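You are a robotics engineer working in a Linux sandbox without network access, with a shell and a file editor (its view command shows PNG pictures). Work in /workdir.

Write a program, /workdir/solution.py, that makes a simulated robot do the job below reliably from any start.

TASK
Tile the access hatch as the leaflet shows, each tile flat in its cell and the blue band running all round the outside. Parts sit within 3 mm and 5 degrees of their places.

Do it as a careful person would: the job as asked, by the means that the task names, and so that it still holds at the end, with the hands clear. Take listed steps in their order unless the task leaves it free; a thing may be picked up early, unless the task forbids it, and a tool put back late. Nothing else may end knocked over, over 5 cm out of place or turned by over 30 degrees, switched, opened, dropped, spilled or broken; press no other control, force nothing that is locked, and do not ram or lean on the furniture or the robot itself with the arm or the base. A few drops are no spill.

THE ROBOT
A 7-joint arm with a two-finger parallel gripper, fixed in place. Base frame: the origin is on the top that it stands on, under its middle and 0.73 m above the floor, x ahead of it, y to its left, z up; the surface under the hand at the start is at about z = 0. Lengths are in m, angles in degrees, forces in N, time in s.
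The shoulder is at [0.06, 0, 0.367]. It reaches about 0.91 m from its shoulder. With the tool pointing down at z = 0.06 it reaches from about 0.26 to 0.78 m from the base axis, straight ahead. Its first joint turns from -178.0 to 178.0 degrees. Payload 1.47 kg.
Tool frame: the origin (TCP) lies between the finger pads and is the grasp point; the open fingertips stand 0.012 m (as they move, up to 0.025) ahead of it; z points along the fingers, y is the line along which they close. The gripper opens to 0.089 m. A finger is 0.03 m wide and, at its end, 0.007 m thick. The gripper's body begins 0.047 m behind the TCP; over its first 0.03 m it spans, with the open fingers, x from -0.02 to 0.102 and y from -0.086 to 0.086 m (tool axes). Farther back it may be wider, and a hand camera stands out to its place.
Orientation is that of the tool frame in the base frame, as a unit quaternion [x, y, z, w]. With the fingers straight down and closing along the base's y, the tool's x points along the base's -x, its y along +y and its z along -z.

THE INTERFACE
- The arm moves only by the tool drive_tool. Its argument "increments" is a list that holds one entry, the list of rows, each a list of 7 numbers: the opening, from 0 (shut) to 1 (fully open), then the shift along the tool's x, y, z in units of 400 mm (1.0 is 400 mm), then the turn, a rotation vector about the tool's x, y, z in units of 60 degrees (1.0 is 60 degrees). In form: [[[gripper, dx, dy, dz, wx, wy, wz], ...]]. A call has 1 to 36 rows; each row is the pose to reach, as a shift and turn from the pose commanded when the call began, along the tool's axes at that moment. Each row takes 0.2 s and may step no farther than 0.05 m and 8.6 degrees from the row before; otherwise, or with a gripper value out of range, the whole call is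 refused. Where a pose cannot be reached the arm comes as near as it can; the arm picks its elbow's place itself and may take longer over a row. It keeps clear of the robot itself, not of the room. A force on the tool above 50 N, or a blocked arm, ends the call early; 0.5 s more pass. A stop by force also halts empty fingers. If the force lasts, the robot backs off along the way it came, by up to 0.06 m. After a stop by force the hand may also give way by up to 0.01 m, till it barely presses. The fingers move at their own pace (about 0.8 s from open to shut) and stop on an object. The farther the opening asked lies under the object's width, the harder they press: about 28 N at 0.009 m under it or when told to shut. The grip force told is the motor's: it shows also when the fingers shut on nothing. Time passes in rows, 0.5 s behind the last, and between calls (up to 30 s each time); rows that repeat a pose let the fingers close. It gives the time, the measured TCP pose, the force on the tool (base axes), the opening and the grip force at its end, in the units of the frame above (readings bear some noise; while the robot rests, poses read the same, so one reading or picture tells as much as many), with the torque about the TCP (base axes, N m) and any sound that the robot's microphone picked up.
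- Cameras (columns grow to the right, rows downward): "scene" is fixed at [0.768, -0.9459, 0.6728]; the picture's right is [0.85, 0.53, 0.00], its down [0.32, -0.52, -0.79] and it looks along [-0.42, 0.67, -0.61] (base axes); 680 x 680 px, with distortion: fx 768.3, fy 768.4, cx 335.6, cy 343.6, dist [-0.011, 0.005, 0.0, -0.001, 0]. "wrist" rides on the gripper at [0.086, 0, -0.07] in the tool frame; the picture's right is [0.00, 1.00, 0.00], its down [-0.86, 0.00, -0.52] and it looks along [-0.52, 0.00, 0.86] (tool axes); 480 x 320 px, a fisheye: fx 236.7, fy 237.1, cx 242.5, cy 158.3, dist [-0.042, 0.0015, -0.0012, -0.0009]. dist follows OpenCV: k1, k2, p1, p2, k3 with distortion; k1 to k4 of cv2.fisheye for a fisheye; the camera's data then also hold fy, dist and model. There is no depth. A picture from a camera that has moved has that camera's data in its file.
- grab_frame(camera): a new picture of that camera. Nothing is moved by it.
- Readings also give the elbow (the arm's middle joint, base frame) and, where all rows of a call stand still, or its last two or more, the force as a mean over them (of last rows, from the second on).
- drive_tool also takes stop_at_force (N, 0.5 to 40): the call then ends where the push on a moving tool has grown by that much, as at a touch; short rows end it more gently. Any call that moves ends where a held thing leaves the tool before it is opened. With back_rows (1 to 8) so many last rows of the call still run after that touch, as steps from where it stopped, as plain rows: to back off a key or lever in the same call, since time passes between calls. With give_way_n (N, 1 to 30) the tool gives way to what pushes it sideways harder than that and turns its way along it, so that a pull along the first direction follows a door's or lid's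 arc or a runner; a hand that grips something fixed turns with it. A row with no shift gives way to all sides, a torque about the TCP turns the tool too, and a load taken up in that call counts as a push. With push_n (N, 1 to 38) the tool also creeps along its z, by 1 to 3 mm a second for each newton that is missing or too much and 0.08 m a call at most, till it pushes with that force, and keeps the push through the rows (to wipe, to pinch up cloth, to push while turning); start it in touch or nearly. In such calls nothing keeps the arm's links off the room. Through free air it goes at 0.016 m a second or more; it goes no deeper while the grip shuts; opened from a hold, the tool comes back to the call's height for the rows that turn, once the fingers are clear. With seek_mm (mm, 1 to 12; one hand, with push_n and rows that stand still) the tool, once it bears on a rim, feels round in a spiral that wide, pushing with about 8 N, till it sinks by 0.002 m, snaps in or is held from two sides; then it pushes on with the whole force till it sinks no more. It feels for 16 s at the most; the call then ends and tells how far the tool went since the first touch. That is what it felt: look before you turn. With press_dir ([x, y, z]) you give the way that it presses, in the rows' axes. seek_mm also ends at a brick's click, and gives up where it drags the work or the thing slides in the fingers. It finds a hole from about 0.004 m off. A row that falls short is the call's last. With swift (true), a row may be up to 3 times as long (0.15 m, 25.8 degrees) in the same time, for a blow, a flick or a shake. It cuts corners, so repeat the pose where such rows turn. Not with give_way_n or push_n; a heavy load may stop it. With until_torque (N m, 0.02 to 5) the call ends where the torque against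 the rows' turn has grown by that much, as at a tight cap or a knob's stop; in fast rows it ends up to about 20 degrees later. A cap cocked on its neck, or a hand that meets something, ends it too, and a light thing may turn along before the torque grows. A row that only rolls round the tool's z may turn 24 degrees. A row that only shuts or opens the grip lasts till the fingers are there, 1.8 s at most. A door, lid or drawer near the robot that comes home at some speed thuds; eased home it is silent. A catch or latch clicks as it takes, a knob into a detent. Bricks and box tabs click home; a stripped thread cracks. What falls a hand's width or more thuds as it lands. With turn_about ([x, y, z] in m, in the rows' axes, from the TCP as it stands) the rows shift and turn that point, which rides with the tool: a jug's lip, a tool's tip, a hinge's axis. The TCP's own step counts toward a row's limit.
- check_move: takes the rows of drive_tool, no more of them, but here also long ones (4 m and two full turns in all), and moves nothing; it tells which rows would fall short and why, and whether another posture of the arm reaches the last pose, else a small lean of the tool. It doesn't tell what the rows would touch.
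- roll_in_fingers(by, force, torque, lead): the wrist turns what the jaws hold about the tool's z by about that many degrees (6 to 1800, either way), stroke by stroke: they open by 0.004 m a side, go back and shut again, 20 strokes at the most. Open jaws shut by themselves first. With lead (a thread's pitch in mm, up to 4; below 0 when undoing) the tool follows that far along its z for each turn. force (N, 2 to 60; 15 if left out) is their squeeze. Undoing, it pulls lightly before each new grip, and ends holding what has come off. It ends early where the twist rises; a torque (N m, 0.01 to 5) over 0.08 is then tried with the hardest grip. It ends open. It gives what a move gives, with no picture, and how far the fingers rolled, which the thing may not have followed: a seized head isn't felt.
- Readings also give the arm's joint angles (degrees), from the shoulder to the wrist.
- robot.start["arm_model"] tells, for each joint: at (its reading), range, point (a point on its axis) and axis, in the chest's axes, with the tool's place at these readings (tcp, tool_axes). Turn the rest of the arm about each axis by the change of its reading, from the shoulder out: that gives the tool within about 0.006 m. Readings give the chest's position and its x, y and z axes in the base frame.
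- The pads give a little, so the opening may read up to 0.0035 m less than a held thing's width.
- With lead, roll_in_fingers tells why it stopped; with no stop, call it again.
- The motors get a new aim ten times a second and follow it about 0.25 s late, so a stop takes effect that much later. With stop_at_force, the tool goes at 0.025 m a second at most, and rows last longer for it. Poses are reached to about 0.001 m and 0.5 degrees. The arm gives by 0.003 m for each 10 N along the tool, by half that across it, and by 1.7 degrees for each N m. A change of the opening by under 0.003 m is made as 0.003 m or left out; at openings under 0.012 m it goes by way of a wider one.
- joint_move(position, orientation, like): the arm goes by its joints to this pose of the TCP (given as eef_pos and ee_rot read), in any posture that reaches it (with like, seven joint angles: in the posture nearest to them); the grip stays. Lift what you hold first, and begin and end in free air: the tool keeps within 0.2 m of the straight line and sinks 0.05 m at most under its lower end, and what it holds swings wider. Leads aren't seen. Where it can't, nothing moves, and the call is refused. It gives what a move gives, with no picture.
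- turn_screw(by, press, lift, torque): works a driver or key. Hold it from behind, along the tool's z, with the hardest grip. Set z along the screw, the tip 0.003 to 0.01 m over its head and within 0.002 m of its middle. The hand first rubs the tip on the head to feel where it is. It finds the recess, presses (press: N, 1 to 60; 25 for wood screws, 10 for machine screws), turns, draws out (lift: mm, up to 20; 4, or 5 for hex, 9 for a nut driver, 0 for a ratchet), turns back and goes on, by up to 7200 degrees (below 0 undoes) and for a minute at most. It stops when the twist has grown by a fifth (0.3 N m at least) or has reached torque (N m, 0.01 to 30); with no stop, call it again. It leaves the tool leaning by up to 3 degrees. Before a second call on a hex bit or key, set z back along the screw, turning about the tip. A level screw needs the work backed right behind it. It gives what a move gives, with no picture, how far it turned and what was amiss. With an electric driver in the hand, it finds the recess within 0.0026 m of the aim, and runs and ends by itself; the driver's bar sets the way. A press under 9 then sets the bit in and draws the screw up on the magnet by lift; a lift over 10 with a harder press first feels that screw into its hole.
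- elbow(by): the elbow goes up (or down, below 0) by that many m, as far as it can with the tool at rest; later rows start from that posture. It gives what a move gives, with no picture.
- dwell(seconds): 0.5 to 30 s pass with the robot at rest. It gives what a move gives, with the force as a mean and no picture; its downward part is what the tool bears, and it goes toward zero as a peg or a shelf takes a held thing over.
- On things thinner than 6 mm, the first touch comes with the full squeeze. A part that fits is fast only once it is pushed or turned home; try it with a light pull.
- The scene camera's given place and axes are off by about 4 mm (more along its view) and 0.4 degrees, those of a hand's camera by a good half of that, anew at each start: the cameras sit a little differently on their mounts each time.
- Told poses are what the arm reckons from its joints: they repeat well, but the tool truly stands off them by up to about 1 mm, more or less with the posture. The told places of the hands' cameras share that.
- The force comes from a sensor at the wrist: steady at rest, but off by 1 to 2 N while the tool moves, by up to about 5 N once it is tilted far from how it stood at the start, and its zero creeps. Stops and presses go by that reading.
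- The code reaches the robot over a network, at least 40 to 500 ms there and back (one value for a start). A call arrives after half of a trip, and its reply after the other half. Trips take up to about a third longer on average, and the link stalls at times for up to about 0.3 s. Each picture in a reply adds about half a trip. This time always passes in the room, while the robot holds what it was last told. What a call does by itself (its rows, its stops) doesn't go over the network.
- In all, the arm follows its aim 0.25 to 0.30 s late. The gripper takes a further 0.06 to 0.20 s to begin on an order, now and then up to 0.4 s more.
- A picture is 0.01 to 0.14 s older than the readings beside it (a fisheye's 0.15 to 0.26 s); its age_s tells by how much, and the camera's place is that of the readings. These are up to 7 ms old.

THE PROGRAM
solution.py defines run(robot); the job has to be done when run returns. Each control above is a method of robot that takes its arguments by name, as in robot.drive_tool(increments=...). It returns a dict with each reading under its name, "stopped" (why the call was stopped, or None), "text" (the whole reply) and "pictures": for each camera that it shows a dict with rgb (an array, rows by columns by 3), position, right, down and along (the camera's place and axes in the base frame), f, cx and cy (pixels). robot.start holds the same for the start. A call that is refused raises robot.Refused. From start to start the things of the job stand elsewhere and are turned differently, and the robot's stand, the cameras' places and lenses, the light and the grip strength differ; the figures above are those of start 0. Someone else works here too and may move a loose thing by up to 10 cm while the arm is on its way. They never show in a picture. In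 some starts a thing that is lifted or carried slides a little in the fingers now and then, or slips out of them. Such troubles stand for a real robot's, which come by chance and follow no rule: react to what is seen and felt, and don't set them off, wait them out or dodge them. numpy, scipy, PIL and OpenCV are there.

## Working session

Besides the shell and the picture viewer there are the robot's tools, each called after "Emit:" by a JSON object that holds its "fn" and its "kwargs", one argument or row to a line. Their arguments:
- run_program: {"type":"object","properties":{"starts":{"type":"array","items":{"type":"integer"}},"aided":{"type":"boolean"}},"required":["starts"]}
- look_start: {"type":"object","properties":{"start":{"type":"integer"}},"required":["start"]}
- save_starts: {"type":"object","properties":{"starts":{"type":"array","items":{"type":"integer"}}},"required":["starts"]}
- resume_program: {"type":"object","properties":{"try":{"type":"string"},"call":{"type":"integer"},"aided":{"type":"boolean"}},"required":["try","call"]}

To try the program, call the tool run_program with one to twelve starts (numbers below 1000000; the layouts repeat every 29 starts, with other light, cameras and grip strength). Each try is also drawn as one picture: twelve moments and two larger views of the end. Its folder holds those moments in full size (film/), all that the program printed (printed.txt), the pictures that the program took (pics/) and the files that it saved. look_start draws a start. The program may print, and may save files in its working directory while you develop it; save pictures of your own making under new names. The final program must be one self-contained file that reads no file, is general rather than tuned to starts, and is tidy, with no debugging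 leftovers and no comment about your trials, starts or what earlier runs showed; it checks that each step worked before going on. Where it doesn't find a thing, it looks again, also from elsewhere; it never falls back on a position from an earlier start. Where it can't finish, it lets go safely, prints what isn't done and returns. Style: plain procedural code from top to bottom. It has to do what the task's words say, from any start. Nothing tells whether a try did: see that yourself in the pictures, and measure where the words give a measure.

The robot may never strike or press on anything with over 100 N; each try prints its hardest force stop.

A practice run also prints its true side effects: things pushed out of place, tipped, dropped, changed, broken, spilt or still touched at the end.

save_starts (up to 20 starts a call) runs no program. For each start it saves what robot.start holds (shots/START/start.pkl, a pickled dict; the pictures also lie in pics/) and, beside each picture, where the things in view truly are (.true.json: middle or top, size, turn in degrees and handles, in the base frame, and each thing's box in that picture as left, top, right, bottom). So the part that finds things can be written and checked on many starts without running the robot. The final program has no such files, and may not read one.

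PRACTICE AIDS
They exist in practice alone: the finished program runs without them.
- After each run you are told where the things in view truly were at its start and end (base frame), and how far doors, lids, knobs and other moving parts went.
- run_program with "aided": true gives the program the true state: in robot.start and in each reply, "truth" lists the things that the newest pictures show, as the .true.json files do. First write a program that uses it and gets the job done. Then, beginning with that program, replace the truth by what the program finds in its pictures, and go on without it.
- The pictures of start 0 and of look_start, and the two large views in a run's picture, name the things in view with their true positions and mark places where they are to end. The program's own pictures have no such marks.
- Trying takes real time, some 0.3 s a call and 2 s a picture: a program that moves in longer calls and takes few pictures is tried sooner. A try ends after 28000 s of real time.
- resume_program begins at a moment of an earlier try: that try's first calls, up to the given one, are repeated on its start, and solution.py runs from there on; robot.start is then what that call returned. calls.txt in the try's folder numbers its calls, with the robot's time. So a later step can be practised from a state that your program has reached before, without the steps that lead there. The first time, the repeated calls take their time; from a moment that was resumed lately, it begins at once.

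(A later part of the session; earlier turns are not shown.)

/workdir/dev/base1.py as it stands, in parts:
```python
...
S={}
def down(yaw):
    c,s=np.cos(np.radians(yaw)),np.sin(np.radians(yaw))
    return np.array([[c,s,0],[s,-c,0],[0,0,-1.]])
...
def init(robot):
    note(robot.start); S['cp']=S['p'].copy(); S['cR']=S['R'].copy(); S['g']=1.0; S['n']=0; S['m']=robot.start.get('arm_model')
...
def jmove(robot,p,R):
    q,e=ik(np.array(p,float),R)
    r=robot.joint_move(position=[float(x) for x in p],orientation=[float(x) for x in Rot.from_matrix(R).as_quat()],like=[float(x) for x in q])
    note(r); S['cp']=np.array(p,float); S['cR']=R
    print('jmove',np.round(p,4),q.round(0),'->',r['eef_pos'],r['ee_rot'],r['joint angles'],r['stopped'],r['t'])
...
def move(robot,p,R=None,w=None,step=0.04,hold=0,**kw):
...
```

```bash
cd /workdir/runs/007_start3; tail -n +150 log.txt | grep -v "fit_tile\|fit_kit" | cut -c1-190; grep -m1 "survey" log.txt | cut -c1-900;  grep -m1 "calibrate" log.txt | cut -c1-900
```

```text
[ 165  322.0]   check: would fall short: row 16, 17, 18 (row 16: joint 7 at its end (1 is at the shoulder); short by 0.042 m and 0.0 degrees; another posture of the arm reaches the last pose
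[ 165  322.0] route NONE (85.2 -160.1 43.4 | -92.5 t0.0) 
[ 166  322.0]   check: would fall short: row 13, 14 (row 13: joint 7 at its end (1 is at the shoulder); short by 0.0 m and 14.0 degrees; another posture of the arm reaches the last pose)
[ 167  322.0]   check: would fall short: row 16, 17, 18 (row 16: joint 7 at its end (1 is at the shoulder); short by 0.042 m and 0.0 degrees; another posture of the arm reaches the last pose
[ 167  322.0] route NONE (85.2 -160.1 43.4 | -92.5 t0.0) 
[ 170  330.9] examine star (85.0 -160.0 -1.0 | 177.5 t0.0) exact True 
[ 172  336.0] creep    True err [ 0.49 -0.18  0.65] [-0.   -0.11  0.19] F [0.4, -0.2, 0.2] 
[ 174  339.4] take True star turn 180 lean 0 depth 5.0 w 52.0 F 28.3 q [36.6, 26.8, -8.3, 131.0, 9.4, 22.7, 22.8] 
[ 177  343.9] line_up tips in tile (-1.0 0.8 -4.6 | -179.9 t0.3) 
[ 178  346.5] creep    True err [ 0.26 -0.61 -0.21] [-0.07 -0.45  0.12] F [0.1, -0.5, -0.7] 
[ 179  348.5] creep    True err [-0.14  0.09  0.39] [0.17 0.12 0.04] F [0.2, -0.4, -0.5] 
[ 180  350.6] creep    True err [ 0.36  0.19 -0.01] [0.17 0.12 0.04] F [0.1, -0.4, -0.3] 
[ 181  354.9] creep    False err [0.16 0.29 1.89] [-0.32 -0.05  0.12] F [0.0, -0.8, 0.4] 
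[ 185  359.6] examine star (0.0 0.8 0.0 | -89.8 t0.0) exact True off [0.05 0.76] 
[ 185  359.6] lay True (0, 0, 'star', 0) SEATED
 
[ 188  364.7] examine flower (-214.8 -104.9 -1.0 | 179.8 t0.0) exact True 
[ 190  369.5] creep    True err [0.61 0.22 0.55] [-0.   -0.23  0.04] F [0.4, -0.6, -0.2] 
[ 192  373.1] take True flower turn 0 lean 0 depth 3.0 w 52.0 F 28.3 q [27.0, 9.4, 32.7, 164.0, -33.3, 9.6, -87.6] 
[ 195  377.4] line_up tips in tile (0.8 -0.6 -2.3 | -0.1 t0.3) 
[ 196  379.9] creep    True err [-0.63 -0.32 -0.17] [-0.13  0.11 -0.02] F [0.1, -0.5, -0.4] 
[ 197  381.9] creep    True err [-0.03  0.58  0.23] [-0.13  0.11 -0.02] F [0.3, -0.6, -0.8] 
[ 198  383.9] creep    True err [-0.03 -0.62  0.43] [-0.13  0.11 -0.02] F [0.2, -0.7, -0.7] 
[ 199  386.9] creep    False err [-0.23 -0.12  5.13] [ 0.28  0.03 -0.02] F [0.2, -0.4, 0.5] 
[ 203  392.0] examine flower (-55.3 0.1 0.0 | 90.0 t0.0) exact True off [-0.11  0.13] 
[ 203  392.0] lay True (-1, 0, 'flower', 0) SEATED
 
[ 206  396.9] examine flower (215.4 -19.8 -1.0 | 177.8 t0.0) exact True 
[ 208  402.0] creep    True err [-0.5   0.15 -0.25] [-0.34  0.01  0.  ] F [0.4, -0.5, -0.1] 
[ 210  405.5] take True flower turn 0 lean 0 depth 3.0 w 52.0 F 28.1 q [13.7, 56.3, 26.8, 80.6, -29.6, 50.2, -128.5] 
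[ 213  412.2] line_up tips in tile (1.7 0.5 -3.0 | -0.1 t0.2) 
[ 214  414.9] creep    True err [-0.25  0.32  0.38] [ 0.02  0.08 -0.08] F [0.2, -0.6, -0.5] 
[ 215  416.9] creep    True err [-0.35  0.02  0.08] [ 0.02  0.08 -0.08] F [0.2, -0.7, -0.4] 
[ 216  419.0] creep    True err [ 0.85 -0.18  0.28] [ 0.02  0.08 -0.08] F [0.1, -0.5, -0.5] 
[ 217  421.9] creep    False err [-0.25 -0.78  5.38] [ 0.02 -0.27  0.27] F [-0.5, -1.3, 1.5] 
[ 221  426.4] examine flower (55.1 -0.4 0.0 | 0.2 t0.0) exact True off [-0.1  -0.45] 
[ 221  426.4] lay True (1, 0, 'flower', 0) SEATED
 
[ 224  431.5] examine corner (300.2 -105.4 -1.0 | 91.7 t0.0) exact True 
[ 226  436.5] creep    True err [ 0.52 -0.64  0.45] [-0.08 -0.08 -0.13] F [0.3, -0.4, 0.3] 
[ 228  440.0] take True corner turn 0 lean 0 depth 5.0 w 52.0 F 28.6 q [16.1, 60.4, 11.0, 68.1, -12.2, 52.6, -62.6] 
[ 231  444.3] line_up tips in tile (-0.5 -0.6 -4.1 | -0.0 t0.2) 
[ 232  447.0] creep    True err [ 0.18  0.03 -0.11] [-0.13 -0.07  0.34] F [0.0, -1.0, -0.3] 
[ 233  449.2] creep    True err [-0.32  0.63 -0.91] [ 0.27 -0.15 -0.31] F [0.2, -0.9, -0.2] 
[ 234  451.0] creep    True err [0.48 0.33 0.49] [ 0.27  0.18 -0.15] F [0.3, -0.7, -0.4] 
[ 235  455.1] creep    False err [ 0.58 -0.27  2.49] [ 0.11  0.18 -0.15] F [0.3, -0.8, 0.2] 
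[ 239  459.9] examine corner (-110.5 -55.5 0.0 | 89.8 t0.0) exact True off [-0.09 -0.3 ] 
[ 239  459.9] lay True (-2, -1, 'corner', 90) SEATED
 
[ 242  465.0] examine corner (-215.0 65.1 -1.0 | -90.1 t0.0) exact True 
[ 242  465.0] take False corner turn 270 lean 0 depth 3.2 w 66.0 F 0.0 q [40.8, 30.4, 32.3, 131.2, -36.7, 27.0, -77.1] 
[ 246  477.7] examine corner (-215.4 65.1 -1.0 | -90.0 t0.0) exact True 
[ 248  482.6] creep    True err [-0.34 -0.88  0.14] [0.2  0.24 0.34] F [0.2, -1.1, -0.7] 
[ 250  486.0] take True corner turn 90 lean 10 depth 3.3 w 52.0 F 28.2 q [107.3, 27.4, -25.3, 134.8, 5.2, 19.2, 79.4] 
[ 253  490.6] line_up tips in tile (-0.6 -1.2 -2.8 | 90.6 t9.5) 
[ 254  493.1] creep    True err [ 0.33 -0.1   0.67] [ 0.03  0.01 -0.1 ] F [0.2, -0.7, -0.3] 
[ 255  495.1] creep    True err [ 0.03 -0.1  -0.73] [-0.46  0.18 -0.03] F [0.3, -0.9, -0.8] 
[ 256  497.0] creep    True err [0.03 0.2  0.57] [ 0.11 -0.07 -0.1 ] F [0.3, -1.2, -0.3] 
[ 257  500.6] creep    False err [0.03 0.4  3.27] [ 0.11 -0.07 -0.1 ] F [-0.2, -1.0, 0.3] 
[ 261  505.2] examine corner (111.2 -55.2 0.0 | -179.5 t0.0) exact True off [ 0.77 -0.04] 
[ 261  505.2] lay True (2, -1, 'corner', 180) SEATED
 
[ 264  508.8] examine border (214.8 65.3 -1.0 | -178.1 t0.0) exact True 
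[ 266  513.7] creep    True err [0.29 0.46 0.75] [0. 0. 0.] F [0.0, -1.1, 0.0] 
[ 268  517.1] take True border turn 90 lean 0 depth 5.0 w 52.0 F 27.9 q [54.8, 68.1, -29.2, 58.7, 31.5, 60.2, 114.1] 
[ 271  520.6] line_up tips in tile (-0.3 0.0 -3.9 | 90.0 t0.2) 
[ 272  523.1] creep    True err [0.69 0.52 0.52] [ 0.4   0.14 -0.22] F [0.5, -1.3, -0.5] 
[ 273  525.1] creep    True err [-0.21 -0.58 -0.48] [ 0.16 -0.42  0.27] F [0.3, -1.1, -0.4] 
[ 274  527.1] creep    True err [-0.41  0.02  0.22] [-0.25  0.31 -0.22] F [0.2, -1.2, -0.2] 
[ 275  530.8] creep    False err [-0.11  0.02  2.12] [-0.09  0.31 -0.22] F [0.0, -1.3, 0.8] 
[ 279  535.7] examine border (-0.3 -56.0 0.0 | 179.9 t0.0) exact True off [-0.31 -0.81] 
[ 279  535.7] lay True (0, -1, 'border', 180) SEATED
 
[ 280  535.7]   check: would fall short: row 15, 16, 17, 18, 19 (row 15: the arm would meet the robot's body; short by 0.05 m and 0.0 degrees; another posture of the arm reaches the last pos
[ 280  535.7] route NONE (-300.6 68.9 45.4 | -177.4 t0.0) 
[ 281  535.7]   check: would fall short: row 15, 16, 17, 18, 19 (row 15: the arm would meet the robot's body; short by 0.049 m and 0.0 degrees; another posture of the arm reaches the last po
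[ 281  535.7] route NONE (-300.6 68.9 43.4 | -177.4 t0.0) 
[ 282  535.7]   check: would fall short: row 16, 17, 18, 19, 20 (row 16: the arm would meet the robot's body; short by 0.016 m and 0.0 degrees; another posture of the arm reaches the last po
[ 282  535.7] route NONE (-296.7 69.1 43.1 | -177.4 t10.0) 
[ 283  535.7]   check: would fall short: row 16, 17, 18, 19, 20 (row 16: the arm would meet the robot's body; short by 0.066 m and 1.0 degrees; another posture of the arm reaches the last po
[ 283  535.7] route NONE (-305.3 68.7 42.9 | -177.4 t12.0) 
[ 286  542.5] examine border (-300.4 65.0 -1.0 | -87.1 t0.0) exact True 
[ 288  547.6] creep    True err [ 0.15 -0.2  -0.06] [-0.04  0.13  0.15] F [0.2, -1.5, -0.7] 
[ 290  551.0] take True border turn 90 lean 10 depth 3.7 w 52.0 F 27.8 q [115.9, 26.0, -23.2, 136.1, 0.2, 20.2, 91.8] 
[ 293  556.8] creep    True err [-0.54 -0.16 -0.3 ] [0.01 0.   0.19] F [0.3, -1.5, -1.1] 
[ 294  560.1] creep    False err [-0.54 -0.06  9.  ] [ 0.05  0.   -0.27] F [0.4, -1.2, -0.5] 
[ 298  564.7] examine border (-216.1 -20.7 -1.0 | -90.4 t0.0) exact True 
[ 298  564.7] park done
 
[ 301  567.6] examine border (-215.9 -20.6 -1.0 | -90.3 t0.0) exact True 
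[ 303  572.7] creep    True err [ 0.25 -0.27 -0.35] [ 0.23 -0.    0.31] F [0.7, -1.2, -0.2] 
[ 305  576.1] take True border turn 90 lean 0 depth 3.0 w 52.0 F 28.4 q [86.5, 16.2, -10.6, 150.3, 12.4, 14.0, 64.2] 
[ 308  580.4] line_up tips in tile (-0.8 -0.6 -2.9 | 90.0 t0.4) 
[ 309  583.1] creep    True err [-0.02  0.42 -0.06] [-0.33 -0.27  0.17] F [0.6, -1.2, -0.6] 
[ 310  585.2] creep    True err [ 0.08 -0.38 -0.26] [ 0.32  0.06 -0.32] F [0.5, -1.1, -0.5] 
[ 311  587.2] creep    True err [-0.02  0.22  0.34] [0.15 0.06 0.33] F [0.6, -1.8, -0.8] 
[ 312  589.9] creep    False err [ 0.48 -0.18  5.34] [0.32 0.22 0.17] F [0.6, -1.4, 0.0] 
[ 316  594.5] examine border (-54.9 -56.2 0.0 | -179.9 t0.0) exact True off [ 0.29 -1.04] 
[ 316  594.5] lay True (-1, -1, 'border', 180) SEATED
 
[ 319  600.1] examine border (299.5 65.1 -1.0 | 178.2 t0.0) exact True 
[ 321  605.1] creep    True err [-0.21 -0.37 -0.8 ] [0.05 0.08 0.19] F [0.3, -1.8, -1.7] 
[ 323  608.5] take True border turn 180 lean 20 depth 5.0 w 52.0 F 28.2 q [46.9, 68.9, -15.5, 59.0, 1.1, 38.3, 43.9] 
[ 326  614.3] creep    True err [ 0.17 -0.38  0.5 ] [-0.07 -0.25 -0.08] F [0.2, -2.2, -2.0] 
[ 327  618.0] creep    False err [0.07 0.02 9.2 ] [ 0.04 -0.25 -0.06] F [0.0, -2.4, -0.8] 
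[ 331  622.7] examine border (216.0 -20.5 -1.0 | -179.8 t0.0) exact True 
[ 331  622.7] park done
 
[ 334  630.6] examine border (216.2 -20.5 -1.0 | -180.0 t0.0) exact True 
[ 336  635.5] creep    True err [-0.2   0.23  0.15] [ 0.   -0.23  0.33] F [0.9, -1.0, 0.0] 
[ 338  639.0] take True border turn 0 lean 0 depth 3.0 w 52.0 F 27.3 q [7.9, 59.5, 35.5, 79.9, -38.6, 53.1, -126.9] 
[ 341  641.9] line_up tips in tile (0.1 -0.5 -2.7 | 0.1 t0.2) 
[ 342  644.6] creep    True err [-0.27  0.1   0.01] [-0.16  0.16  0.19] F [0.5, -1.3, -0.6] 
[ 343  646.6] creep    True err [-0.27  0.7   0.51] [ 0.19 -0.07 -0.27] F [0.6, -1.2, -0.6] 
[ 344  648.9] creep    True err [ 0.13 -0.6  -0.69] [-0.27  0.16  0.3 ] F [0.6, -1.3, -0.5] 
[ 345  651.5] creep    False err [ 0.43 -0.5   5.11] [-0.16  0.16  0.3 ] F [0.3, -1.3, 0.3] 
[ 349  655.9] examine border (55.6 -56.1 0.0 | -179.6 t0.0) exact True off [ 0.42 -0.88] 
[ 349  655.9] lay True (1, -1, 'border', 180) SEATED
 
[ 352  660.9] follow_hatch (379.4 369.8 29.7 | -0.0 t0.2) 
[ 352  660.9] search_tiles 14 cpu 2.7
[ 355  671.0] follow_hatch (380.0 369.4 29.7 | -0.0 t0.1) 
[ 355  671.0] search_tiles 13 cpu 2.6
[ 355  671.0] survey 2 views b!(-0.0 55.3 0.0 | -0.5 t0.0) b!(54.9 55.9 0.0 | -0.1 t0.0) b!(-55.0 55.6 0.0 | -0.3 t0.0) s!(0.0 0.8 0.0 | -89.8 t0.0) f!(55.1 -0.4 0.0 | 0.2 t0.0) f!(-55.3 0.1
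[ 356  675.6] cpu total 19.400092639
[  10   23.7] survey 2 views f(213.9 104.4 -0.4 | -0.0 t1.0) c(-213.0 104.6 0.3 | 87.6 t0.7) b(213.6 20.2 -0.1 | 179.9 t1.1) f(-213.9 20.1 -0.4 | -1.6 t1.8) b(-213.4 -65.6 -0.1 | 1.6 t1.0) c(214.2 -64.7 -0.9 | 90.4 t0.6) b(298.6 20.0 -0.8 | -89.8 t0.6) b(-296.3 20.6 1.6 | 2.1 t1.4) b(-297.0 -65.9 0.6 | -2.2 t1.3) b(299.5 -64.4 -1.3 | 92.8 t0.7) b(0.0 158.7 -0.2 | -0.9 t1.0) s(-83.8 156.2 1.6 | -2.2 t0.8) c(84.6 158.1 0.2 | -89.0 t1.1) c(-298.0 103.2 0.1 | -88.4 t0.1) b(298.8 104.4 -0.1 | 87.9 t0.7) cpu 4.2
[  30   68.9] calibrate [-0.05  3.94 -0.81  1.79 -2.48  2.24] (379.4 369.9 29.3 | 0.0 t0.0) f!(-214.7 -104.8 -1.0 | 180.0 t0.0) c!(214.8 -104.6 -1.0 | -92.3 t0.0) b!(-214.6 -20.0 -1.0 | 0.1 t0.0) f!(214.8 -19.8 -1.0 | 177.9 t0.0) b(215.1 64.8 -1.0 | -178.1 t0.0) c(-214.4 64.7 -1.0 | -89.9 t0.0) b(-299.9 -15.5 -1.0 | 90.0 t0.0) b(295.0 -17.8 -1.0 | -178.0 t0.0) b(295.9 68.7 -1.0 | 177.6 t0.0) b(-300.6 68.9 -1.0 | -87.4 t0.0) b!(-0.1 -159.6 -1.0 | 179.2 t0.0) s(82.0 -152.8 -1.0 | 177.6 t0.0) c!(-84.9 -159.6 -1.0 | 90.9 t0.0) c(296.4 -100.4 -1.0 | 91.4 t0.0) b(-300.4 -99.8 -1.0 | -92.2 t0.0) cpu 1.5
```

```bash
cd /workdir/dev; cat > e4.py <<'EOF'
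def run(robot):
    init(robot)
    f=open('log.txt','w')
    move(robot,[*S['p'][:2],0.38]); jmove(robot,[0.38,0.37,0.36],down(0)); move(robot,[0.38,0.37,0.10])
    for name,d in (('x',[0.2e-3,0,0,0,0,0]),('y',[0,0.2e-3,0,0,0,0]),('z',[0,0,0.2e-3,0,0,0]),('rz',[0,0,0,0,0,0.1]),('rx',[0,0,0,0.1,0,0])):
        for sgn in [1]*14+[-1]*8:
            row=[1.0,*(sgn*np.array(d[:3])/0.4),*(sgn*np.array(d[3:])/60)]
            r=robot.drive_tool(increments=[[[float(x) for x in row]]*2])
            print(name,sgn,r['eef_pos'],r['ee_rot'],r['joint angles'],file=f)
    f.close()
EOF
cat base1.py e4.py > ../solution.py
```

```text
(no output)
```

Emit:
{"fn": "run_program", "kwargs": {
  "starts": [3],
  "aided": true
}}

```text
start 3: the program ran to its end; ended at 141 s after 113 calls; force stops 0; side effects: none; picture: runs/008_start3/film.png
truly, at the start (base frame, m): corner tile middle [0.165, 0.435, 0.023], turned -90.0 degrees; corner tile middle [0.295, 0.21, 0.023], turned 91.0 degrees; corner tile middle [0.595, 0.265, 0.023], turned -92.0 degrees; corner tile middle [0.68, 0.265, 0.023], turned 92.0 degrees; border tile middle [0.165, 0.35, 0.023], turned 0.0 degrees; border tile middle [0.595, 0.435, 0.023], turned -178.0 degrees; border tile middle [0.08, 0.435, 0.023], turned -87.0 degrees; border tile middle [0.68, 0.435, 0.023], turned 178.0 degrees; border tile middle [0.08, 0.35, 0.023], turned 90.0 degrees; border tile middle [0.38, 0.21, 0.023], turned 179.0 degrees; border tile middle [0.08, 0.265, 0.023], turned -92.0 degrees; border tile middle [0.68, 0.35, 0.023], turned -178.0 degrees; flower tile middle [0.595, 0.35, 0.023], turned -92.0 degrees; flower tile middle [0.165, 0.265, 0.023], turned -90.0 degrees; star tile middle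 [0.465, 0.21, 0.023], turned 178.0 degrees; hatch panel middle [0.38, 0.37, 0.019], turned 0.0 degrees
truly, at the end (base frame, m): corner tile middle [0.165, 0.435, 0.023], turned -90.0 degrees; corner tile middle [0.295, 0.21, 0.023], turned 91.0 degrees; corner tile middle [0.595, 0.265, 0.023], turned -92.0 degrees; corner tile middle [0.68, 0.265, 0.023], turned 92.0 degrees; border tile middle [0.165, 0.35, 0.023], turned 0.0 degrees; border tile middle [0.595, 0.435, 0.023], turned -178.0 degrees; border tile middle [0.08, 0.435, 0.023], turned -87.0 degrees; border tile middle [0.68, 0.435, 0.023], turned 178.0 degrees; border tile middle [0.08, 0.35, 0.023], turned 90.0 degrees; border tile middle [0.38, 0.21, 0.023], turned 179.0 degrees; border tile middle [0.08, 0.265, 0.023], turned -92.0 degrees; border tile middle [0.68, 0.35, 0.023], turned -178.0 degrees; flower tile middle [0.595, 0.35, 0.023], turned -92.0 degrees; flower tile middle [0.165, 0.265, 0.023], turned -90.0 degrees; star tile middle [0.465, 0.21, 0.023], turned 178.0 degrees; hatch panel middle [0.38, 0.37, 0.019], turned 0.0 degrees
move [0.1768 0.3413 0.38  ] -> [0.1767, 0.3412, 0.3803] [0.0, 1.0, 0.001, 0.0] [0.0, -0.2, -0.3] 0.0887 0.0 None [63.6, -23.1, 6.4, 130.6, 2.6, 72.3, -111.3] 1.1
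jmove [0.38 0.37 0.36] [ 49.   3.   0. 108.   0.  69.  49.] -> [0.3802, 0.3697, 0.3606] [1.0, 0.0, -0.002, 0.0] [42.3, 2.7, 6.9, 108.2, -0.2, 69.2, 49.3] None 5.2
move [0.38 0.37 0.1 ] -> [0.3803, 0.37, 0.1] [1.0, 0.001, -0.002, 0.0] [0.1, -0.2, 0.1] 0.0887 0.1 None [47.0, 26.4, 2.1, 124.0, -1.6, 29.8, 50.1] 7.4
```

```bash
cd /workdir; cat runs/008_start3/log.txt
```

```text
x 1 [0.3801, 0.3697, 0.1001] [1.0, 0.001, -0.002, 0.0] [47.0, 26.3, 2.1, 124.1, -1.5, 29.7, 50.1]
x 1 [0.3802, 0.3697, 0.1001] [1.0, 0.001, -0.002, 0.0] [47.0, 26.3, 2.1, 124.1, -1.5, 29.7, 50.1]
x 1 [0.3807, 0.3701, 0.1] [1.0, 0.001, -0.002, 0.0] [46.9, 26.4, 2.1, 123.9, -1.5, 29.8, 50.1]
x 1 [0.3807, 0.3702, 0.1001] [1.0, 0.001, -0.002, 0.0] [46.9, 26.4, 2.1, 123.9, -1.6, 29.8, 50.1]
x 1 [0.3817, 0.3699, 0.1001] [1.0, 0.001, -0.002, 0.0] [46.8, 26.4, 2.1, 123.9, -1.5, 29.9, 49.9]
x 1 [0.3816, 0.37, 0.1002] [1.0, 0.001, -0.002, 0.0] [46.9, 26.4, 2.1, 123.9, -1.5, 29.9, 49.9]
x 1 [0.3816, 0.37, 0.1002] [1.0, 0.001, -0.002, 0.0] [46.9, 26.4, 2.1, 123.9, -1.5, 29.9, 49.9]
x 1 [0.3816, 0.37, 0.1002] [1.0, 0.001, -0.002, 0.0] [46.9, 26.4, 2.1, 123.9, -1.5, 29.9, 49.9]
x 1 [0.3816, 0.37, 0.1002] [1.0, 0.001, -0.002, 0.0] [46.9, 26.4, 2.1, 123.9, -1.5, 29.9, 49.9]
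x 1 [0.3816, 0.37, 0.1002] [1.0, 0.001, -0.002, 0.0] [46.9, 26.4, 2.1, 123.9, -1.5, 29.9, 49.9]
x 1 [0.3822, 0.3694, 0.0999] [1.0, 0.001, -0.002, 0.0] [46.8, 26.5, 2.0, 123.8, -1.5, 29.9, 49.8]
x 1 [0.3821, 0.3695, 0.0999] [1.0, 0.001, -0.002, 0.0] [46.8, 26.5, 2.0, 123.8, -1.5, 29.9, 49.8]
x 1 [0.3821, 0.3695, 0.0999] [1.0, 0.001, -0.002, 0.0] [46.8, 26.5, 2.0, 123.8, -1.5, 29.9, 49.8]
x 1 [0.3825, 0.3705, 0.0999] [1.0, 0.001, -0.002, 0.0] [46.8, 26.6, 2.0, 123.6, -1.5, 30.0, 49.9]
x -1 [0.3826, 0.3705, 0.1] [1.0, 0.001, -0.002, 0.0] [46.8, 26.6, 2.0, 123.6, -1.5, 30.0, 49.9]
x -1 [0.3825, 0.3705, 0.1] [1.0, 0.001, -0.002, 0.0] [46.8, 26.6, 2.0, 123.6, -1.5, 30.0, 49.9]
x -1 [0.3825, 0.3705, 0.1] [1.0, 0.001, -0.002, 0.0] [46.8, 26.6, 2.0, 123.6, -1.5, 30.0, 49.9]
x -1 [0.3825, 0.3705, 0.1] [1.0, 0.001, -0.002, 0.0] [46.8, 26.6, 2.0, 123.6, -1.5, 30.0, 49.9]
x -1 [0.382, 0.37, 0.0998] [1.0, 0.001, -0.002, 0.0] [46.8, 26.5, 2.0, 123.7, -1.5, 29.9, 49.9]
x -1 [0.382, 0.37, 0.0998] [1.0, 0.001, -0.002, 0.0] [46.8, 26.5, 2.0, 123.7, -1.5, 29.9, 49.9]
x -1 [0.382, 0.37, 0.0998] [1.0, 0.001, -0.002, 0.0] [46.8, 26.5, 2.0, 123.7, -1.5, 29.9, 49.9]
x -1 [0.3811, 0.3702, 0.0999] [1.0, 0.001, -0.002, 0.0] [46.9, 26.5, 2.1, 123.8, -1.6, 29.8, 50.0]
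y 1 [0.3811, 0.3701, 0.0998] [1.0, 0.001, -0.002, 0.0] [46.9, 26.5, 2.1, 123.8, -1.6, 29.8, 50.0]
y 1 [0.3812, 0.3701, 0.0999] [1.0, 0.001, -0.002, 0.0] [46.9, 26.5, 2.1, 123.8, -1.6, 29.8, 50.0]
y 1 [0.381, 0.3692, 0.1] [1.0, 0.001, -0.002, 0.0] [46.9, 26.3, 2.1, 124.1, -1.5, 29.7, 50.0]
y 1 [0.3809, 0.3692, 0.0999] [1.0, 0.001, -0.002, 0.0] [46.9, 26.4, 2.1, 124.0, -1.6, 29.7, 50.0]
y 1 [0.3809, 0.3692, 0.0999] [1.0, 0.001, -0.002, 0.0] [46.9, 26.4, 2.1, 124.0, -1.5, 29.7, 50.0]
y 1 [0.3815, 0.3689, 0.0997] [1.0, 0.001, -0.002, 0.0] [46.8, 26.4, 2.0, 124.0, -1.5, 29.8, 49.8]
y 1 [0.3815, 0.369, 0.0998] [1.0, 0.001, -0.002, 0.0] [46.8, 26.4, 2.0, 124.0, -1.5, 29.8, 49.8]
y 1 [0.3812, 0.3682, 0.0997] [1.0, 0.001, -0.002, 0.0] [46.7, 26.3, 2.0, 124.2, -1.5, 29.7, 49.8]
y 1 [0.3811, 0.3682, 0.0997] [1.0, 0.001, -0.002, 0.0] [46.7, 26.3, 2.0, 124.2, -1.5, 29.7, 49.8]
y 1 [0.3811, 0.3682, 0.0997] [1.0, 0.001, -0.002, 0.0] [46.7, 26.3, 2.0, 124.2, -1.5, 29.7, 49.8]
y 1 [0.3811, 0.3682, 0.0997] [1.0, 0.001, -0.002, 0.0] [46.7, 26.3, 2.0, 124.2, -1.5, 29.7, 49.8]
y 1 [0.3811, 0.3682, 0.0997] [1.0, 0.001, -0.002, 0.0] [46.7, 26.3, 2.0, 124.2, -1.5, 29.7, 49.8]
y 1 [0.3811, 0.3682, 0.0997] [1.0, 0.001, -0.002, 0.0] [46.7, 26.3, 2.0, 124.2, -1.5, 29.7, 49.8]
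y 1 [0.3809, 0.3671, 0.0998] [1.0, 0.001, -0.002, 0.0] [46.7, 26.2, 2.0, 124.4, -1.5, 29.6, 49.8]
y -1 [0.3809, 0.3671, 0.0997] [1.0, 0.001, -0.002, 0.0] [46.7, 26.2, 2.0, 124.4, -1.5, 29.6, 49.8]
y -1 [0.3809, 0.3671, 0.0997] [1.0, 0.001, -0.002, 0.0] [46.7, 26.2, 2.0, 124.4, -1.5, 29.6, 49.8]
y -1 [0.3813, 0.3681, 0.0996] [1.0, 0.001, -0.002, 0.0] [46.7, 26.3, 2.0, 124.2, -1.5, 29.7, 49.8]
y -1 [0.3814, 0.3681, 0.0997] [1.0, 0.001, -0.002, 0.0] [46.7, 26.3, 2.0, 124.2, -1.5, 29.7, 49.8]
y -1 [0.3814, 0.3681, 0.0997] [1.0, 0.001, -0.002, 0.0] [46.7, 26.3, 2.0, 124.2, -1.5, 29.7, 49.8]
y -1 [0.3814, 0.3681, 0.0997] [1.0, 0.001, -0.002, 0.0] [46.7, 26.3, 2.0, 124.2, -1.5, 29.7, 49.8]
y -1 [0.3814, 0.3681, 0.0997] [1.0, 0.001, -0.002, 0.0] [46.7, 26.3, 2.0, 124.2, -1.5, 29.7, 49.8]
y -1 [0.3818, 0.3689, 0.0997] [1.0, 0.001, -0.002, 0.0] [46.8, 26.4, 2.1, 124.0, -1.5, 29.8, 49.8]
z 1 [0.3819, 0.3689, 0.0998] [1.0, 0.001, -0.002, 0.0] [46.8, 26.4, 2.1, 124.0, -1.5, 29.8, 49.8]
z 1 [0.3819, 0.3689, 0.0998] [1.0, 0.001, -0.002, 0.0] [46.8, 26.4, 2.1, 124.0, -1.5, 29.8, 49.8]
z 1 [0.3819, 0.3689, 0.0998] [1.0, 0.001, -0.002, 0.0] [46.8, 26.4, 2.1, 124.0, -1.5, 29.8, 49.8]
z 1 [0.3819, 0.3689, 0.0998] [1.0, 0.001, -0.002, 0.0] [46.8, 26.4, 2.1, 124.0, -1.5, 29.8, 49.8]
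z 1 [0.3815, 0.369, 0.0987] [1.0, 0.001, -0.002, 0.0] [46.8, 26.6, 2.0, 123.9, -1.6, 29.6, 49.9]
z 1 [0.3815, 0.369, 0.0987] [1.0, 0.001, -0.002, 0.0] [46.8, 26.6, 2.0, 123.9, -1.6, 29.6, 49.9]
z 1 [0.3815, 0.369, 0.0987] [1.0, 0.001, -0.002, 0.0] [46.8, 26.6, 2.0, 123.9, -1.6, 29.6, 49.9]
z 1 [0.3815, 0.369, 0.0987] [1.0, 0.001, -0.002, 0.0] [46.8, 26.6, 2.0, 123.9, -1.6, 29.6, 49.9]
z 1 [0.3815, 0.369, 0.0987] [1.0, 0.001, -0.002, 0.0] [46.8, 26.6, 2.0, 123.9, -1.6, 29.6, 49.9]
z 1 [0.3815, 0.3689, 0.0974] [1.0, 0.001, -0.002, 0.0] [46.8, 26.8, 2.0, 123.9, -1.6, 29.5, 49.9]
z 1 [0.3816, 0.3689, 0.0976] [1.0, 0.001, -0.002, 0.0] [46.8, 26.7, 2.0, 123.9, -1.6, 29.5, 49.9]
z 1 [0.3816, 0.3689, 0.0976] [1.0, 0.001, -0.002, 0.0] [46.8, 26.7, 2.0, 123.9, -1.6, 29.5, 49.9]
z 1 [0.3816, 0.3689, 0.0976] [1.0, 0.001, -0.002, 0.0] [46.8, 26.7, 2.0, 123.9, -1.6, 29.5, 49.9]
z 1 [0.3816, 0.3689, 0.0976] [1.0, 0.001, -0.002, 0.0] [46.8, 26.7, 2.0, 123.9, -1.6, 29.5, 49.9]
z -1 [0.3816, 0.3689, 0.0976] [1.0, 0.001, -0.002, 0.0] [46.8, 26.7, 2.0, 123.9, -1.6, 29.5, 49.9]
z -1 [0.3816, 0.3689, 0.0976] [1.0, 0.001, -0.002, 0.0] [46.8, 26.7, 2.0, 123.9, -1.6, 29.5, 49.9]
z -1 [0.3816, 0.3689, 0.0976] [1.0, 0.001, -0.002, 0.0] [46.8, 26.7, 2.0, 123.9, -1.6, 29.5, 49.9]
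z -1 [0.3816, 0.3689, 0.0976] [1.0, 0.001, -0.002, 0.0] [46.8, 26.7, 2.0, 123.9, -1.6, 29.5, 49.9]
z -1 [0.3816, 0.3689, 0.0976] [1.0, 0.001, -0.002, 0.0] [46.8, 26.7, 2.0, 123.9, -1.6, 29.5, 49.9]
z -1 [0.3817, 0.3688, 0.0986] [1.0, 0.001, -0.002, 0.0] [46.8, 26.6, 2.0, 124.0, -1.6, 29.6, 49.9]
z -1 [0.3817, 0.3688, 0.0985] [1.0, 0.001, -0.002, 0.0] [46.8, 26.6, 2.0, 124.0, -1.6, 29.6, 49.9]
z -1 [0.3817, 0.3688, 0.0985] [1.0, 0.001, -0.002, 0.0] [46.8, 26.6, 2.0, 124.0, -1.6, 29.6, 49.9]
rz 1 [0.3816, 0.3688, 0.0985] [1.0, 0.001, -0.002, 0.0] [46.8, 26.6, 2.0, 124.0, -1.6, 29.6, 49.9]
rz 1 [0.3817, 0.3688, 0.0985] [1.0, 0.001, -0.002, 0.0] [46.8, 26.6, 2.0, 124.0, -1.6, 29.6, 49.9]
rz 1 [0.3816, 0.3688, 0.0985] [1.0, -0.003, -0.002, 0.0] [46.9, 26.6, 1.9, 124.0, -1.5, 29.6, 50.3]
rz 1 [0.3816, 0.3688, 0.0985] [1.0, -0.003, -0.002, 0.0] [46.9, 26.6, 2.0, 124.0, -1.5, 29.6, 50.3]
rz 1 [0.3817, 0.3688, 0.0985] [1.0, -0.003, -0.002, 0.0] [46.9, 26.6, 2.0, 124.0, -1.5, 29.6, 50.3]
rz 1 [0.3817, 0.3688, 0.0985] [1.0, -0.003, -0.002, 0.0] [46.9, 26.6, 2.0, 124.0, -1.5, 29.6, 50.3]
rz 1 [0.3817, 0.3688, 0.0985] [1.0, -0.003, -0.002, 0.0] [46.9, 26.6, 2.0, 124.0, -1.5, 29.6, 50.3]
rz 1 [0.3816, 0.3688, 0.0984] [1.0, -0.008, -0.002, 0.0] [47.0, 26.6, 1.9, 124.0, -1.4, 29.6, 50.7]
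rz 1 [0.3816, 0.3688, 0.0984] [1.0, -0.008, -0.002, 0.0] [47.0, 26.6, 1.9, 124.0, -1.4, 29.6, 50.7]
rz 1 [0.3817, 0.3688, 0.0984] [1.0, -0.008, -0.002, 0.0] [47.0, 26.6, 1.9, 124.0, -1.4, 29.6, 50.7]
rz 1 [0.3816, 0.3688, 0.0984] [1.0, -0.008, -0.002, 0.0] [47.0, 26.6, 1.9, 124.0, -1.4, 29.6, 50.7]
rz 1 [0.3816, 0.3688, 0.0984] [1.0, -0.008, -0.002, 0.0] [47.0, 26.6, 1.9, 124.0, -1.4, 29.6, 50.7]
rz 1 [0.3816, 0.3688, 0.0984] [1.0, -0.012, -0.002, 0.0] [47.1, 26.6, 1.8, 124.0, -1.3, 29.6, 51.2]
rz 1 [0.3816, 0.3688, 0.0984] [1.0, -0.012, -0.002, 0.0] [47.1, 26.6, 1.8, 124.0, -1.3, 29.6, 51.2]
rz -1 [0.3816, 0.3688, 0.0984] [1.0, -0.012, -0.002, 0.0] [47.1, 26.6, 1.8, 124.0, -1.3, 29.6, 51.2]
rz -1 [0.3816, 0.3688, 0.0984] [1.0, -0.012, -0.002, 0.0] [47.1, 26.6, 1.8, 124.0, -1.3, 29.6, 51.2]
rz -1 [0.3816, 0.3688, 0.0984] [1.0, -0.012, -0.002, 0.0] [47.1, 26.6, 1.8, 124.0, -1.3, 29.6, 51.2]
rz -1 [0.3816, 0.3688, 0.0983] [1.0, -0.008, -0.002, 0.0] [46.9, 26.6, 1.9, 124.0, -1.4, 29.6, 50.7]
rz -1 [0.3816, 0.3688, 0.0984] [1.0, -0.008, -0.002, 0.0] [47.0, 26.6, 1.9, 124.0, -1.4, 29.6, 50.7]
rz -1 [0.3816, 0.3688, 0.0984] [1.0, -0.008, -0.002, 0.0] [47.0, 26.6, 1.9, 124.0, -1.4, 29.6, 50.7]
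rz -1 [0.3816, 0.3688, 0.0984] [1.0, -0.008, -0.002, 0.0] [47.0, 26.6, 1.9, 124.0, -1.4, 29.6, 50.7]
rz -1 [0.3816, 0.3688, 0.0984] [1.0, -0.008, -0.002, 0.0] [47.0, 26.6, 1.9, 124.0, -1.4, 29.6, 50.7]
rx 1 [0.3816, 0.3688, 0.0984] [1.0, -0.008, -0.002, 0.0] [47.0, 26.6, 1.9, 124.0, -1.4, 29.6, 50.7]
rx 1 [0.3816, 0.3688, 0.0984] [1.0, -0.008, -0.002, 0.0] [47.0, 26.6, 1.9, 124.0, -1.4, 29.6, 50.7]
rx 1 [0.3817, 0.369, 0.0984] [1.0, -0.004, -0.001, -0.003] [46.8, 26.5, 2.0, 124.2, -1.3, 29.1, 50.3]
rx 1 [0.3817, 0.3689, 0.0984] [1.0, -0.004, -0.001, -0.003] [46.8, 26.5, 2.0, 124.2, -1.3, 29.1, 50.3]
rx 1 [0.3817, 0.3689, 0.0983] [1.0, -0.004, -0.001, -0.003] [46.8, 26.5, 2.0, 124.2, -1.3, 29.1, 50.3]
rx 1 [0.3817, 0.3689, 0.0983] [1.0, -0.004, -0.001, -0.003] [46.8, 26.5, 2.0, 124.2, -1.3, 29.1, 50.3]
rx 1 [0.3817, 0.3688, 0.0984] [1.0, -0.004, 0.001, -0.007] [46.5, 26.3, 2.2, 124.7, -1.1, 28.3, 50.0]
rx 1 [0.3817, 0.3688, 0.0983] [1.0, -0.004, 0.001, -0.007] [46.5, 26.3, 2.2, 124.7, -1.1, 28.3, 50.0]
rx 1 [0.3817, 0.3688, 0.0983] [1.0, -0.004, 0.001, -0.007] [46.5, 26.3, 2.2, 124.7, -1.1, 28.3, 50.0]
rx 1 [0.3817, 0.3688, 0.0983] [1.0, -0.004, 0.001, -0.007] [46.5, 26.3, 2.2, 124.7, -1.1, 28.3, 50.0]
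rx 1 [0.3817, 0.3688, 0.0983] [1.0, -0.004, 0.001, -0.007] [46.5, 26.3, 2.2, 124.7, -1.1, 28.3, 50.0]
rx 1 [0.3816, 0.3686, 0.0983] [1.0, -0.004, 0.003, -0.01] [46.3, 26.2, 2.4, 125.2, -0.9, 27.6, 49.7]
rx 1 [0.3816, 0.3687, 0.0983] [1.0, -0.004, 0.003, -0.011] [46.3, 26.2, 2.4, 125.2, -0.9, 27.6, 49.7]
rx 1 [0.3816, 0.3687, 0.0983] [1.0, -0.004, 0.003, -0.011] [46.3, 26.2, 2.4, 125.2, -0.9, 27.6, 49.7]
rx -1 [0.3816, 0.3687, 0.0983] [1.0, -0.004, 0.003, -0.01] [46.3, 26.2, 2.4, 125.2, -0.9, 27.6, 49.7]
rx -1 [0.3816, 0.3687, 0.0983] [1.0, -0.004, 0.003, -0.011] [46.3, 26.2, 2.4, 125.2, -0.9, 27.6, 49.7]
rx -1 [0.3816, 0.3687, 0.0983] [1.0, -0.004, 0.003, -0.011] [46.3, 26.2, 2.4, 125.2, -0.9, 27.6, 49.7]
rx -1 [0.3816, 0.3687, 0.0983] [1.0, -0.004, 0.003, -0.01] [46.3, 26.2, 2.4, 125.2, -0.9, 27.6, 49.7]
rx -1 [0.3815, 0.3684, 0.0985] [1.0, -0.004, 0.001, -0.007] [46.5, 26.3, 2.2, 124.8, -1.1, 28.3, 50.0]
rx -1 [0.3815, 0.3684, 0.0985] [1.0, -0.004, 0.001, -0.007] [46.5, 26.2, 2.2, 124.8, -1.1, 28.3, 50.0]
rx -1 [0.3815, 0.3684, 0.0985] [1.0, -0.004, 0.001, -0.007] [46.5, 26.2, 2.2, 124.8, -1.1, 28.3, 50.0]
rx -1 [0.3815, 0.3684, 0.0985] [1.0, -0.004, 0.001, -0.007] [46.5, 26.2, 2.2, 124.8, -1.1, 28.3, 50.0]
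```

```bash
cd /workdir/dev; cat > e5.py <<'EOF'
def run(robot):
    init(robot)
    move(robot,[*S['p'][:2],0.38]); jmove(robot,[0.38,0.37,0.36],down(49+130)); move(robot,[0.38,0.37,0.15])
    for step in (7.5,15,45):
        a=np.arange(step,261,step)
        for name,b in (('unwrapped',a),('wrapped',(a+180)%360-180)):
            print(step,name,robot.check_move(increments=[[[1.0,0,0,0,0,0,float(x/60)] for x in b]])['text'][:200])
    a=np.arange(7.5,261,7.5)
    try:
        r=robot.drive_tool(increments=[[[1.0,0,0,0,0,0,float(x/60)] for x in a]]); print(r['text'][:600])
    except robot.Refused as e: print(e)
EOF
cat base1.py e5.py > ../solution.py
```

```text
(no output)
```

Emit:
{"fn": "run_program", "kwargs": {
  "starts": [3],
  "aided": true
}}

```text
start 3: the program ran to its end; ended at 16 s after 10 calls; force stops 0; side effects: none; picture: runs/009_start3/film.png
truly, at the start (base frame, m): corner tile middle [0.165, 0.435, 0.023], turned -90.0 degrees; corner tile middle [0.295, 0.21, 0.023], turned 91.0 degrees; corner tile middle [0.595, 0.265, 0.023], turned -92.0 degrees; corner tile middle [0.68, 0.265, 0.023], turned 92.0 degrees; border tile middle [0.165, 0.35, 0.023], turned 0.0 degrees; border tile middle [0.595, 0.435, 0.023], turned -178.0 degrees; border tile middle [0.08, 0.435, 0.023], turned -87.0 degrees; border tile middle [0.68, 0.435, 0.023], turned 178.0 degrees; border tile middle [0.08, 0.35, 0.023], turned 90.0 degrees; border tile middle [0.38, 0.21, 0.023], turned 179.0 degrees; border tile middle [0.08, 0.265, 0.023], turned -92.0 degrees; border tile middle [0.68, 0.35, 0.023], turned -178.0 degrees; flower tile middle [0.595, 0.35, 0.023], turned -92.0 degrees; flower tile middle [0.165, 0.265,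 0.023], turned -90.0 degrees; star tile middle [0.465, 0.21, 0.023], turned 178.0 degrees; hatch panel middle [0.38, 0.37, 0.019], turned 0.0 degrees
truly, at the end (base frame, m): corner tile middle [0.165, 0.435, 0.023], turned -90.0 degrees; corner tile middle [0.295, 0.21, 0.023], turned 91.0 degrees; corner tile middle [0.595, 0.265, 0.023], turned -92.0 degrees; corner tile middle [0.68, 0.265, 0.023], turned 92.0 degrees; border tile middle [0.165, 0.35, 0.023], turned 0.0 degrees; border tile middle [0.595, 0.435, 0.023], turned -178.0 degrees; border tile middle [0.08, 0.435, 0.023], turned -87.0 degrees; border tile middle [0.68, 0.435, 0.023], turned 178.0 degrees; border tile middle [0.08, 0.35, 0.023], turned 90.0 degrees; border tile middle [0.38, 0.21, 0.023], turned 179.0 degrees; border tile middle [0.08, 0.265, 0.023], turned -92.0 degrees; border tile middle [0.68, 0.35, 0.023], turned -178.0 degrees; flower tile middle [0.595, 0.35, 0.023], turned -92.0 degrees; flower tile middle [0.165, 0.265, 0.023], turned -90.0 degrees; star tile middle [0.465, 0.21, 0.023], turned 178.0 degrees; hatch panel middle [0.38, 0.37, 0.019], turned 0.0 degrees
move [0.1768 0.3413 0.38  ] -> [0.1767, 0.3412, 0.3803] [0.0, 1.0, 0.001, 0.0] [0.0, -0.2, -0.3] 0.0887 0.0 None [63.6, -23.1, 6.4, 130.6, 2.6, 72.3, -111.3] 1.1
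jmove [0.38 0.37 0.36] [  49.    3.    0.  108.    0.   69. -130.] -> [0.3791, 0.3702, 0.3598] [0.007, 1.0, 0.0, 0.0] [53.5, 2.5, -4.3, 108.5, 0.2, 69.0, -130.1] None 3.4
move [0.38 0.37 0.15] -> [0.3798, 0.3701, 0.1503] [0.007, 1.0, 0.0, 0.0] [0.1, 0.0, 0.0] 0.0887 0.1 None [47.1, 19.4, 2.1, 124.0, -1.2, 36.6, -129.1] 6.1
7.5 unwrapped every row is in reach
7.5 wrapped would fall short: row 24, 25, 26, 27, 28, 29, 30, 31, 32, 33, 34 (row 24: joint 7 at its end (1 is at the shoulder); short by 0.002 m and 86.0 degrees; another posture of the arm reaches the last pose
15 unwrapped every row is in reach
15 wrapped would fall short: row 12, 13, 14, 15, 16, 17 (row 12: joint 7 at its end (1 is at the shoulder); short by 0.0 m and 87.0 degrees; another posture of the arm reaches the last pose)
45 unwrapped every row is in reach
45 wrapped would fall short: row 4, 5 (row 4: joint 7 at its end (1 is at the shoulder); short by 0.0 m and 87.0 degrees; another posture of the arm reaches the last pose)
t: 15.6
eef_pos: [0.3802, 0.37, 0.1499]
ee_rot: [0.787, -0.616, -0.001, -0.001]
ft_force: [0.0, 0.1, -0.2]
moment: [-0.01, -0.01, 0.0]
grip_width: 0.0887
grasp_force: 0.0
joint angles: [89.1, 25.6, -40.9, 123.0, 26.3, 40.0, 106.6]
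elbow: [0.0969, 0.1621, 0.614]
joints allow a turn about the tool's z of: [90.0, -340.0]
chest position: [0.0, 0.0, 0.3671]
chest axes: [[1.0, 0.0, 0.0], [0.0, 1.0, 0.0], [0.0, 0.0, 1.0]]
```

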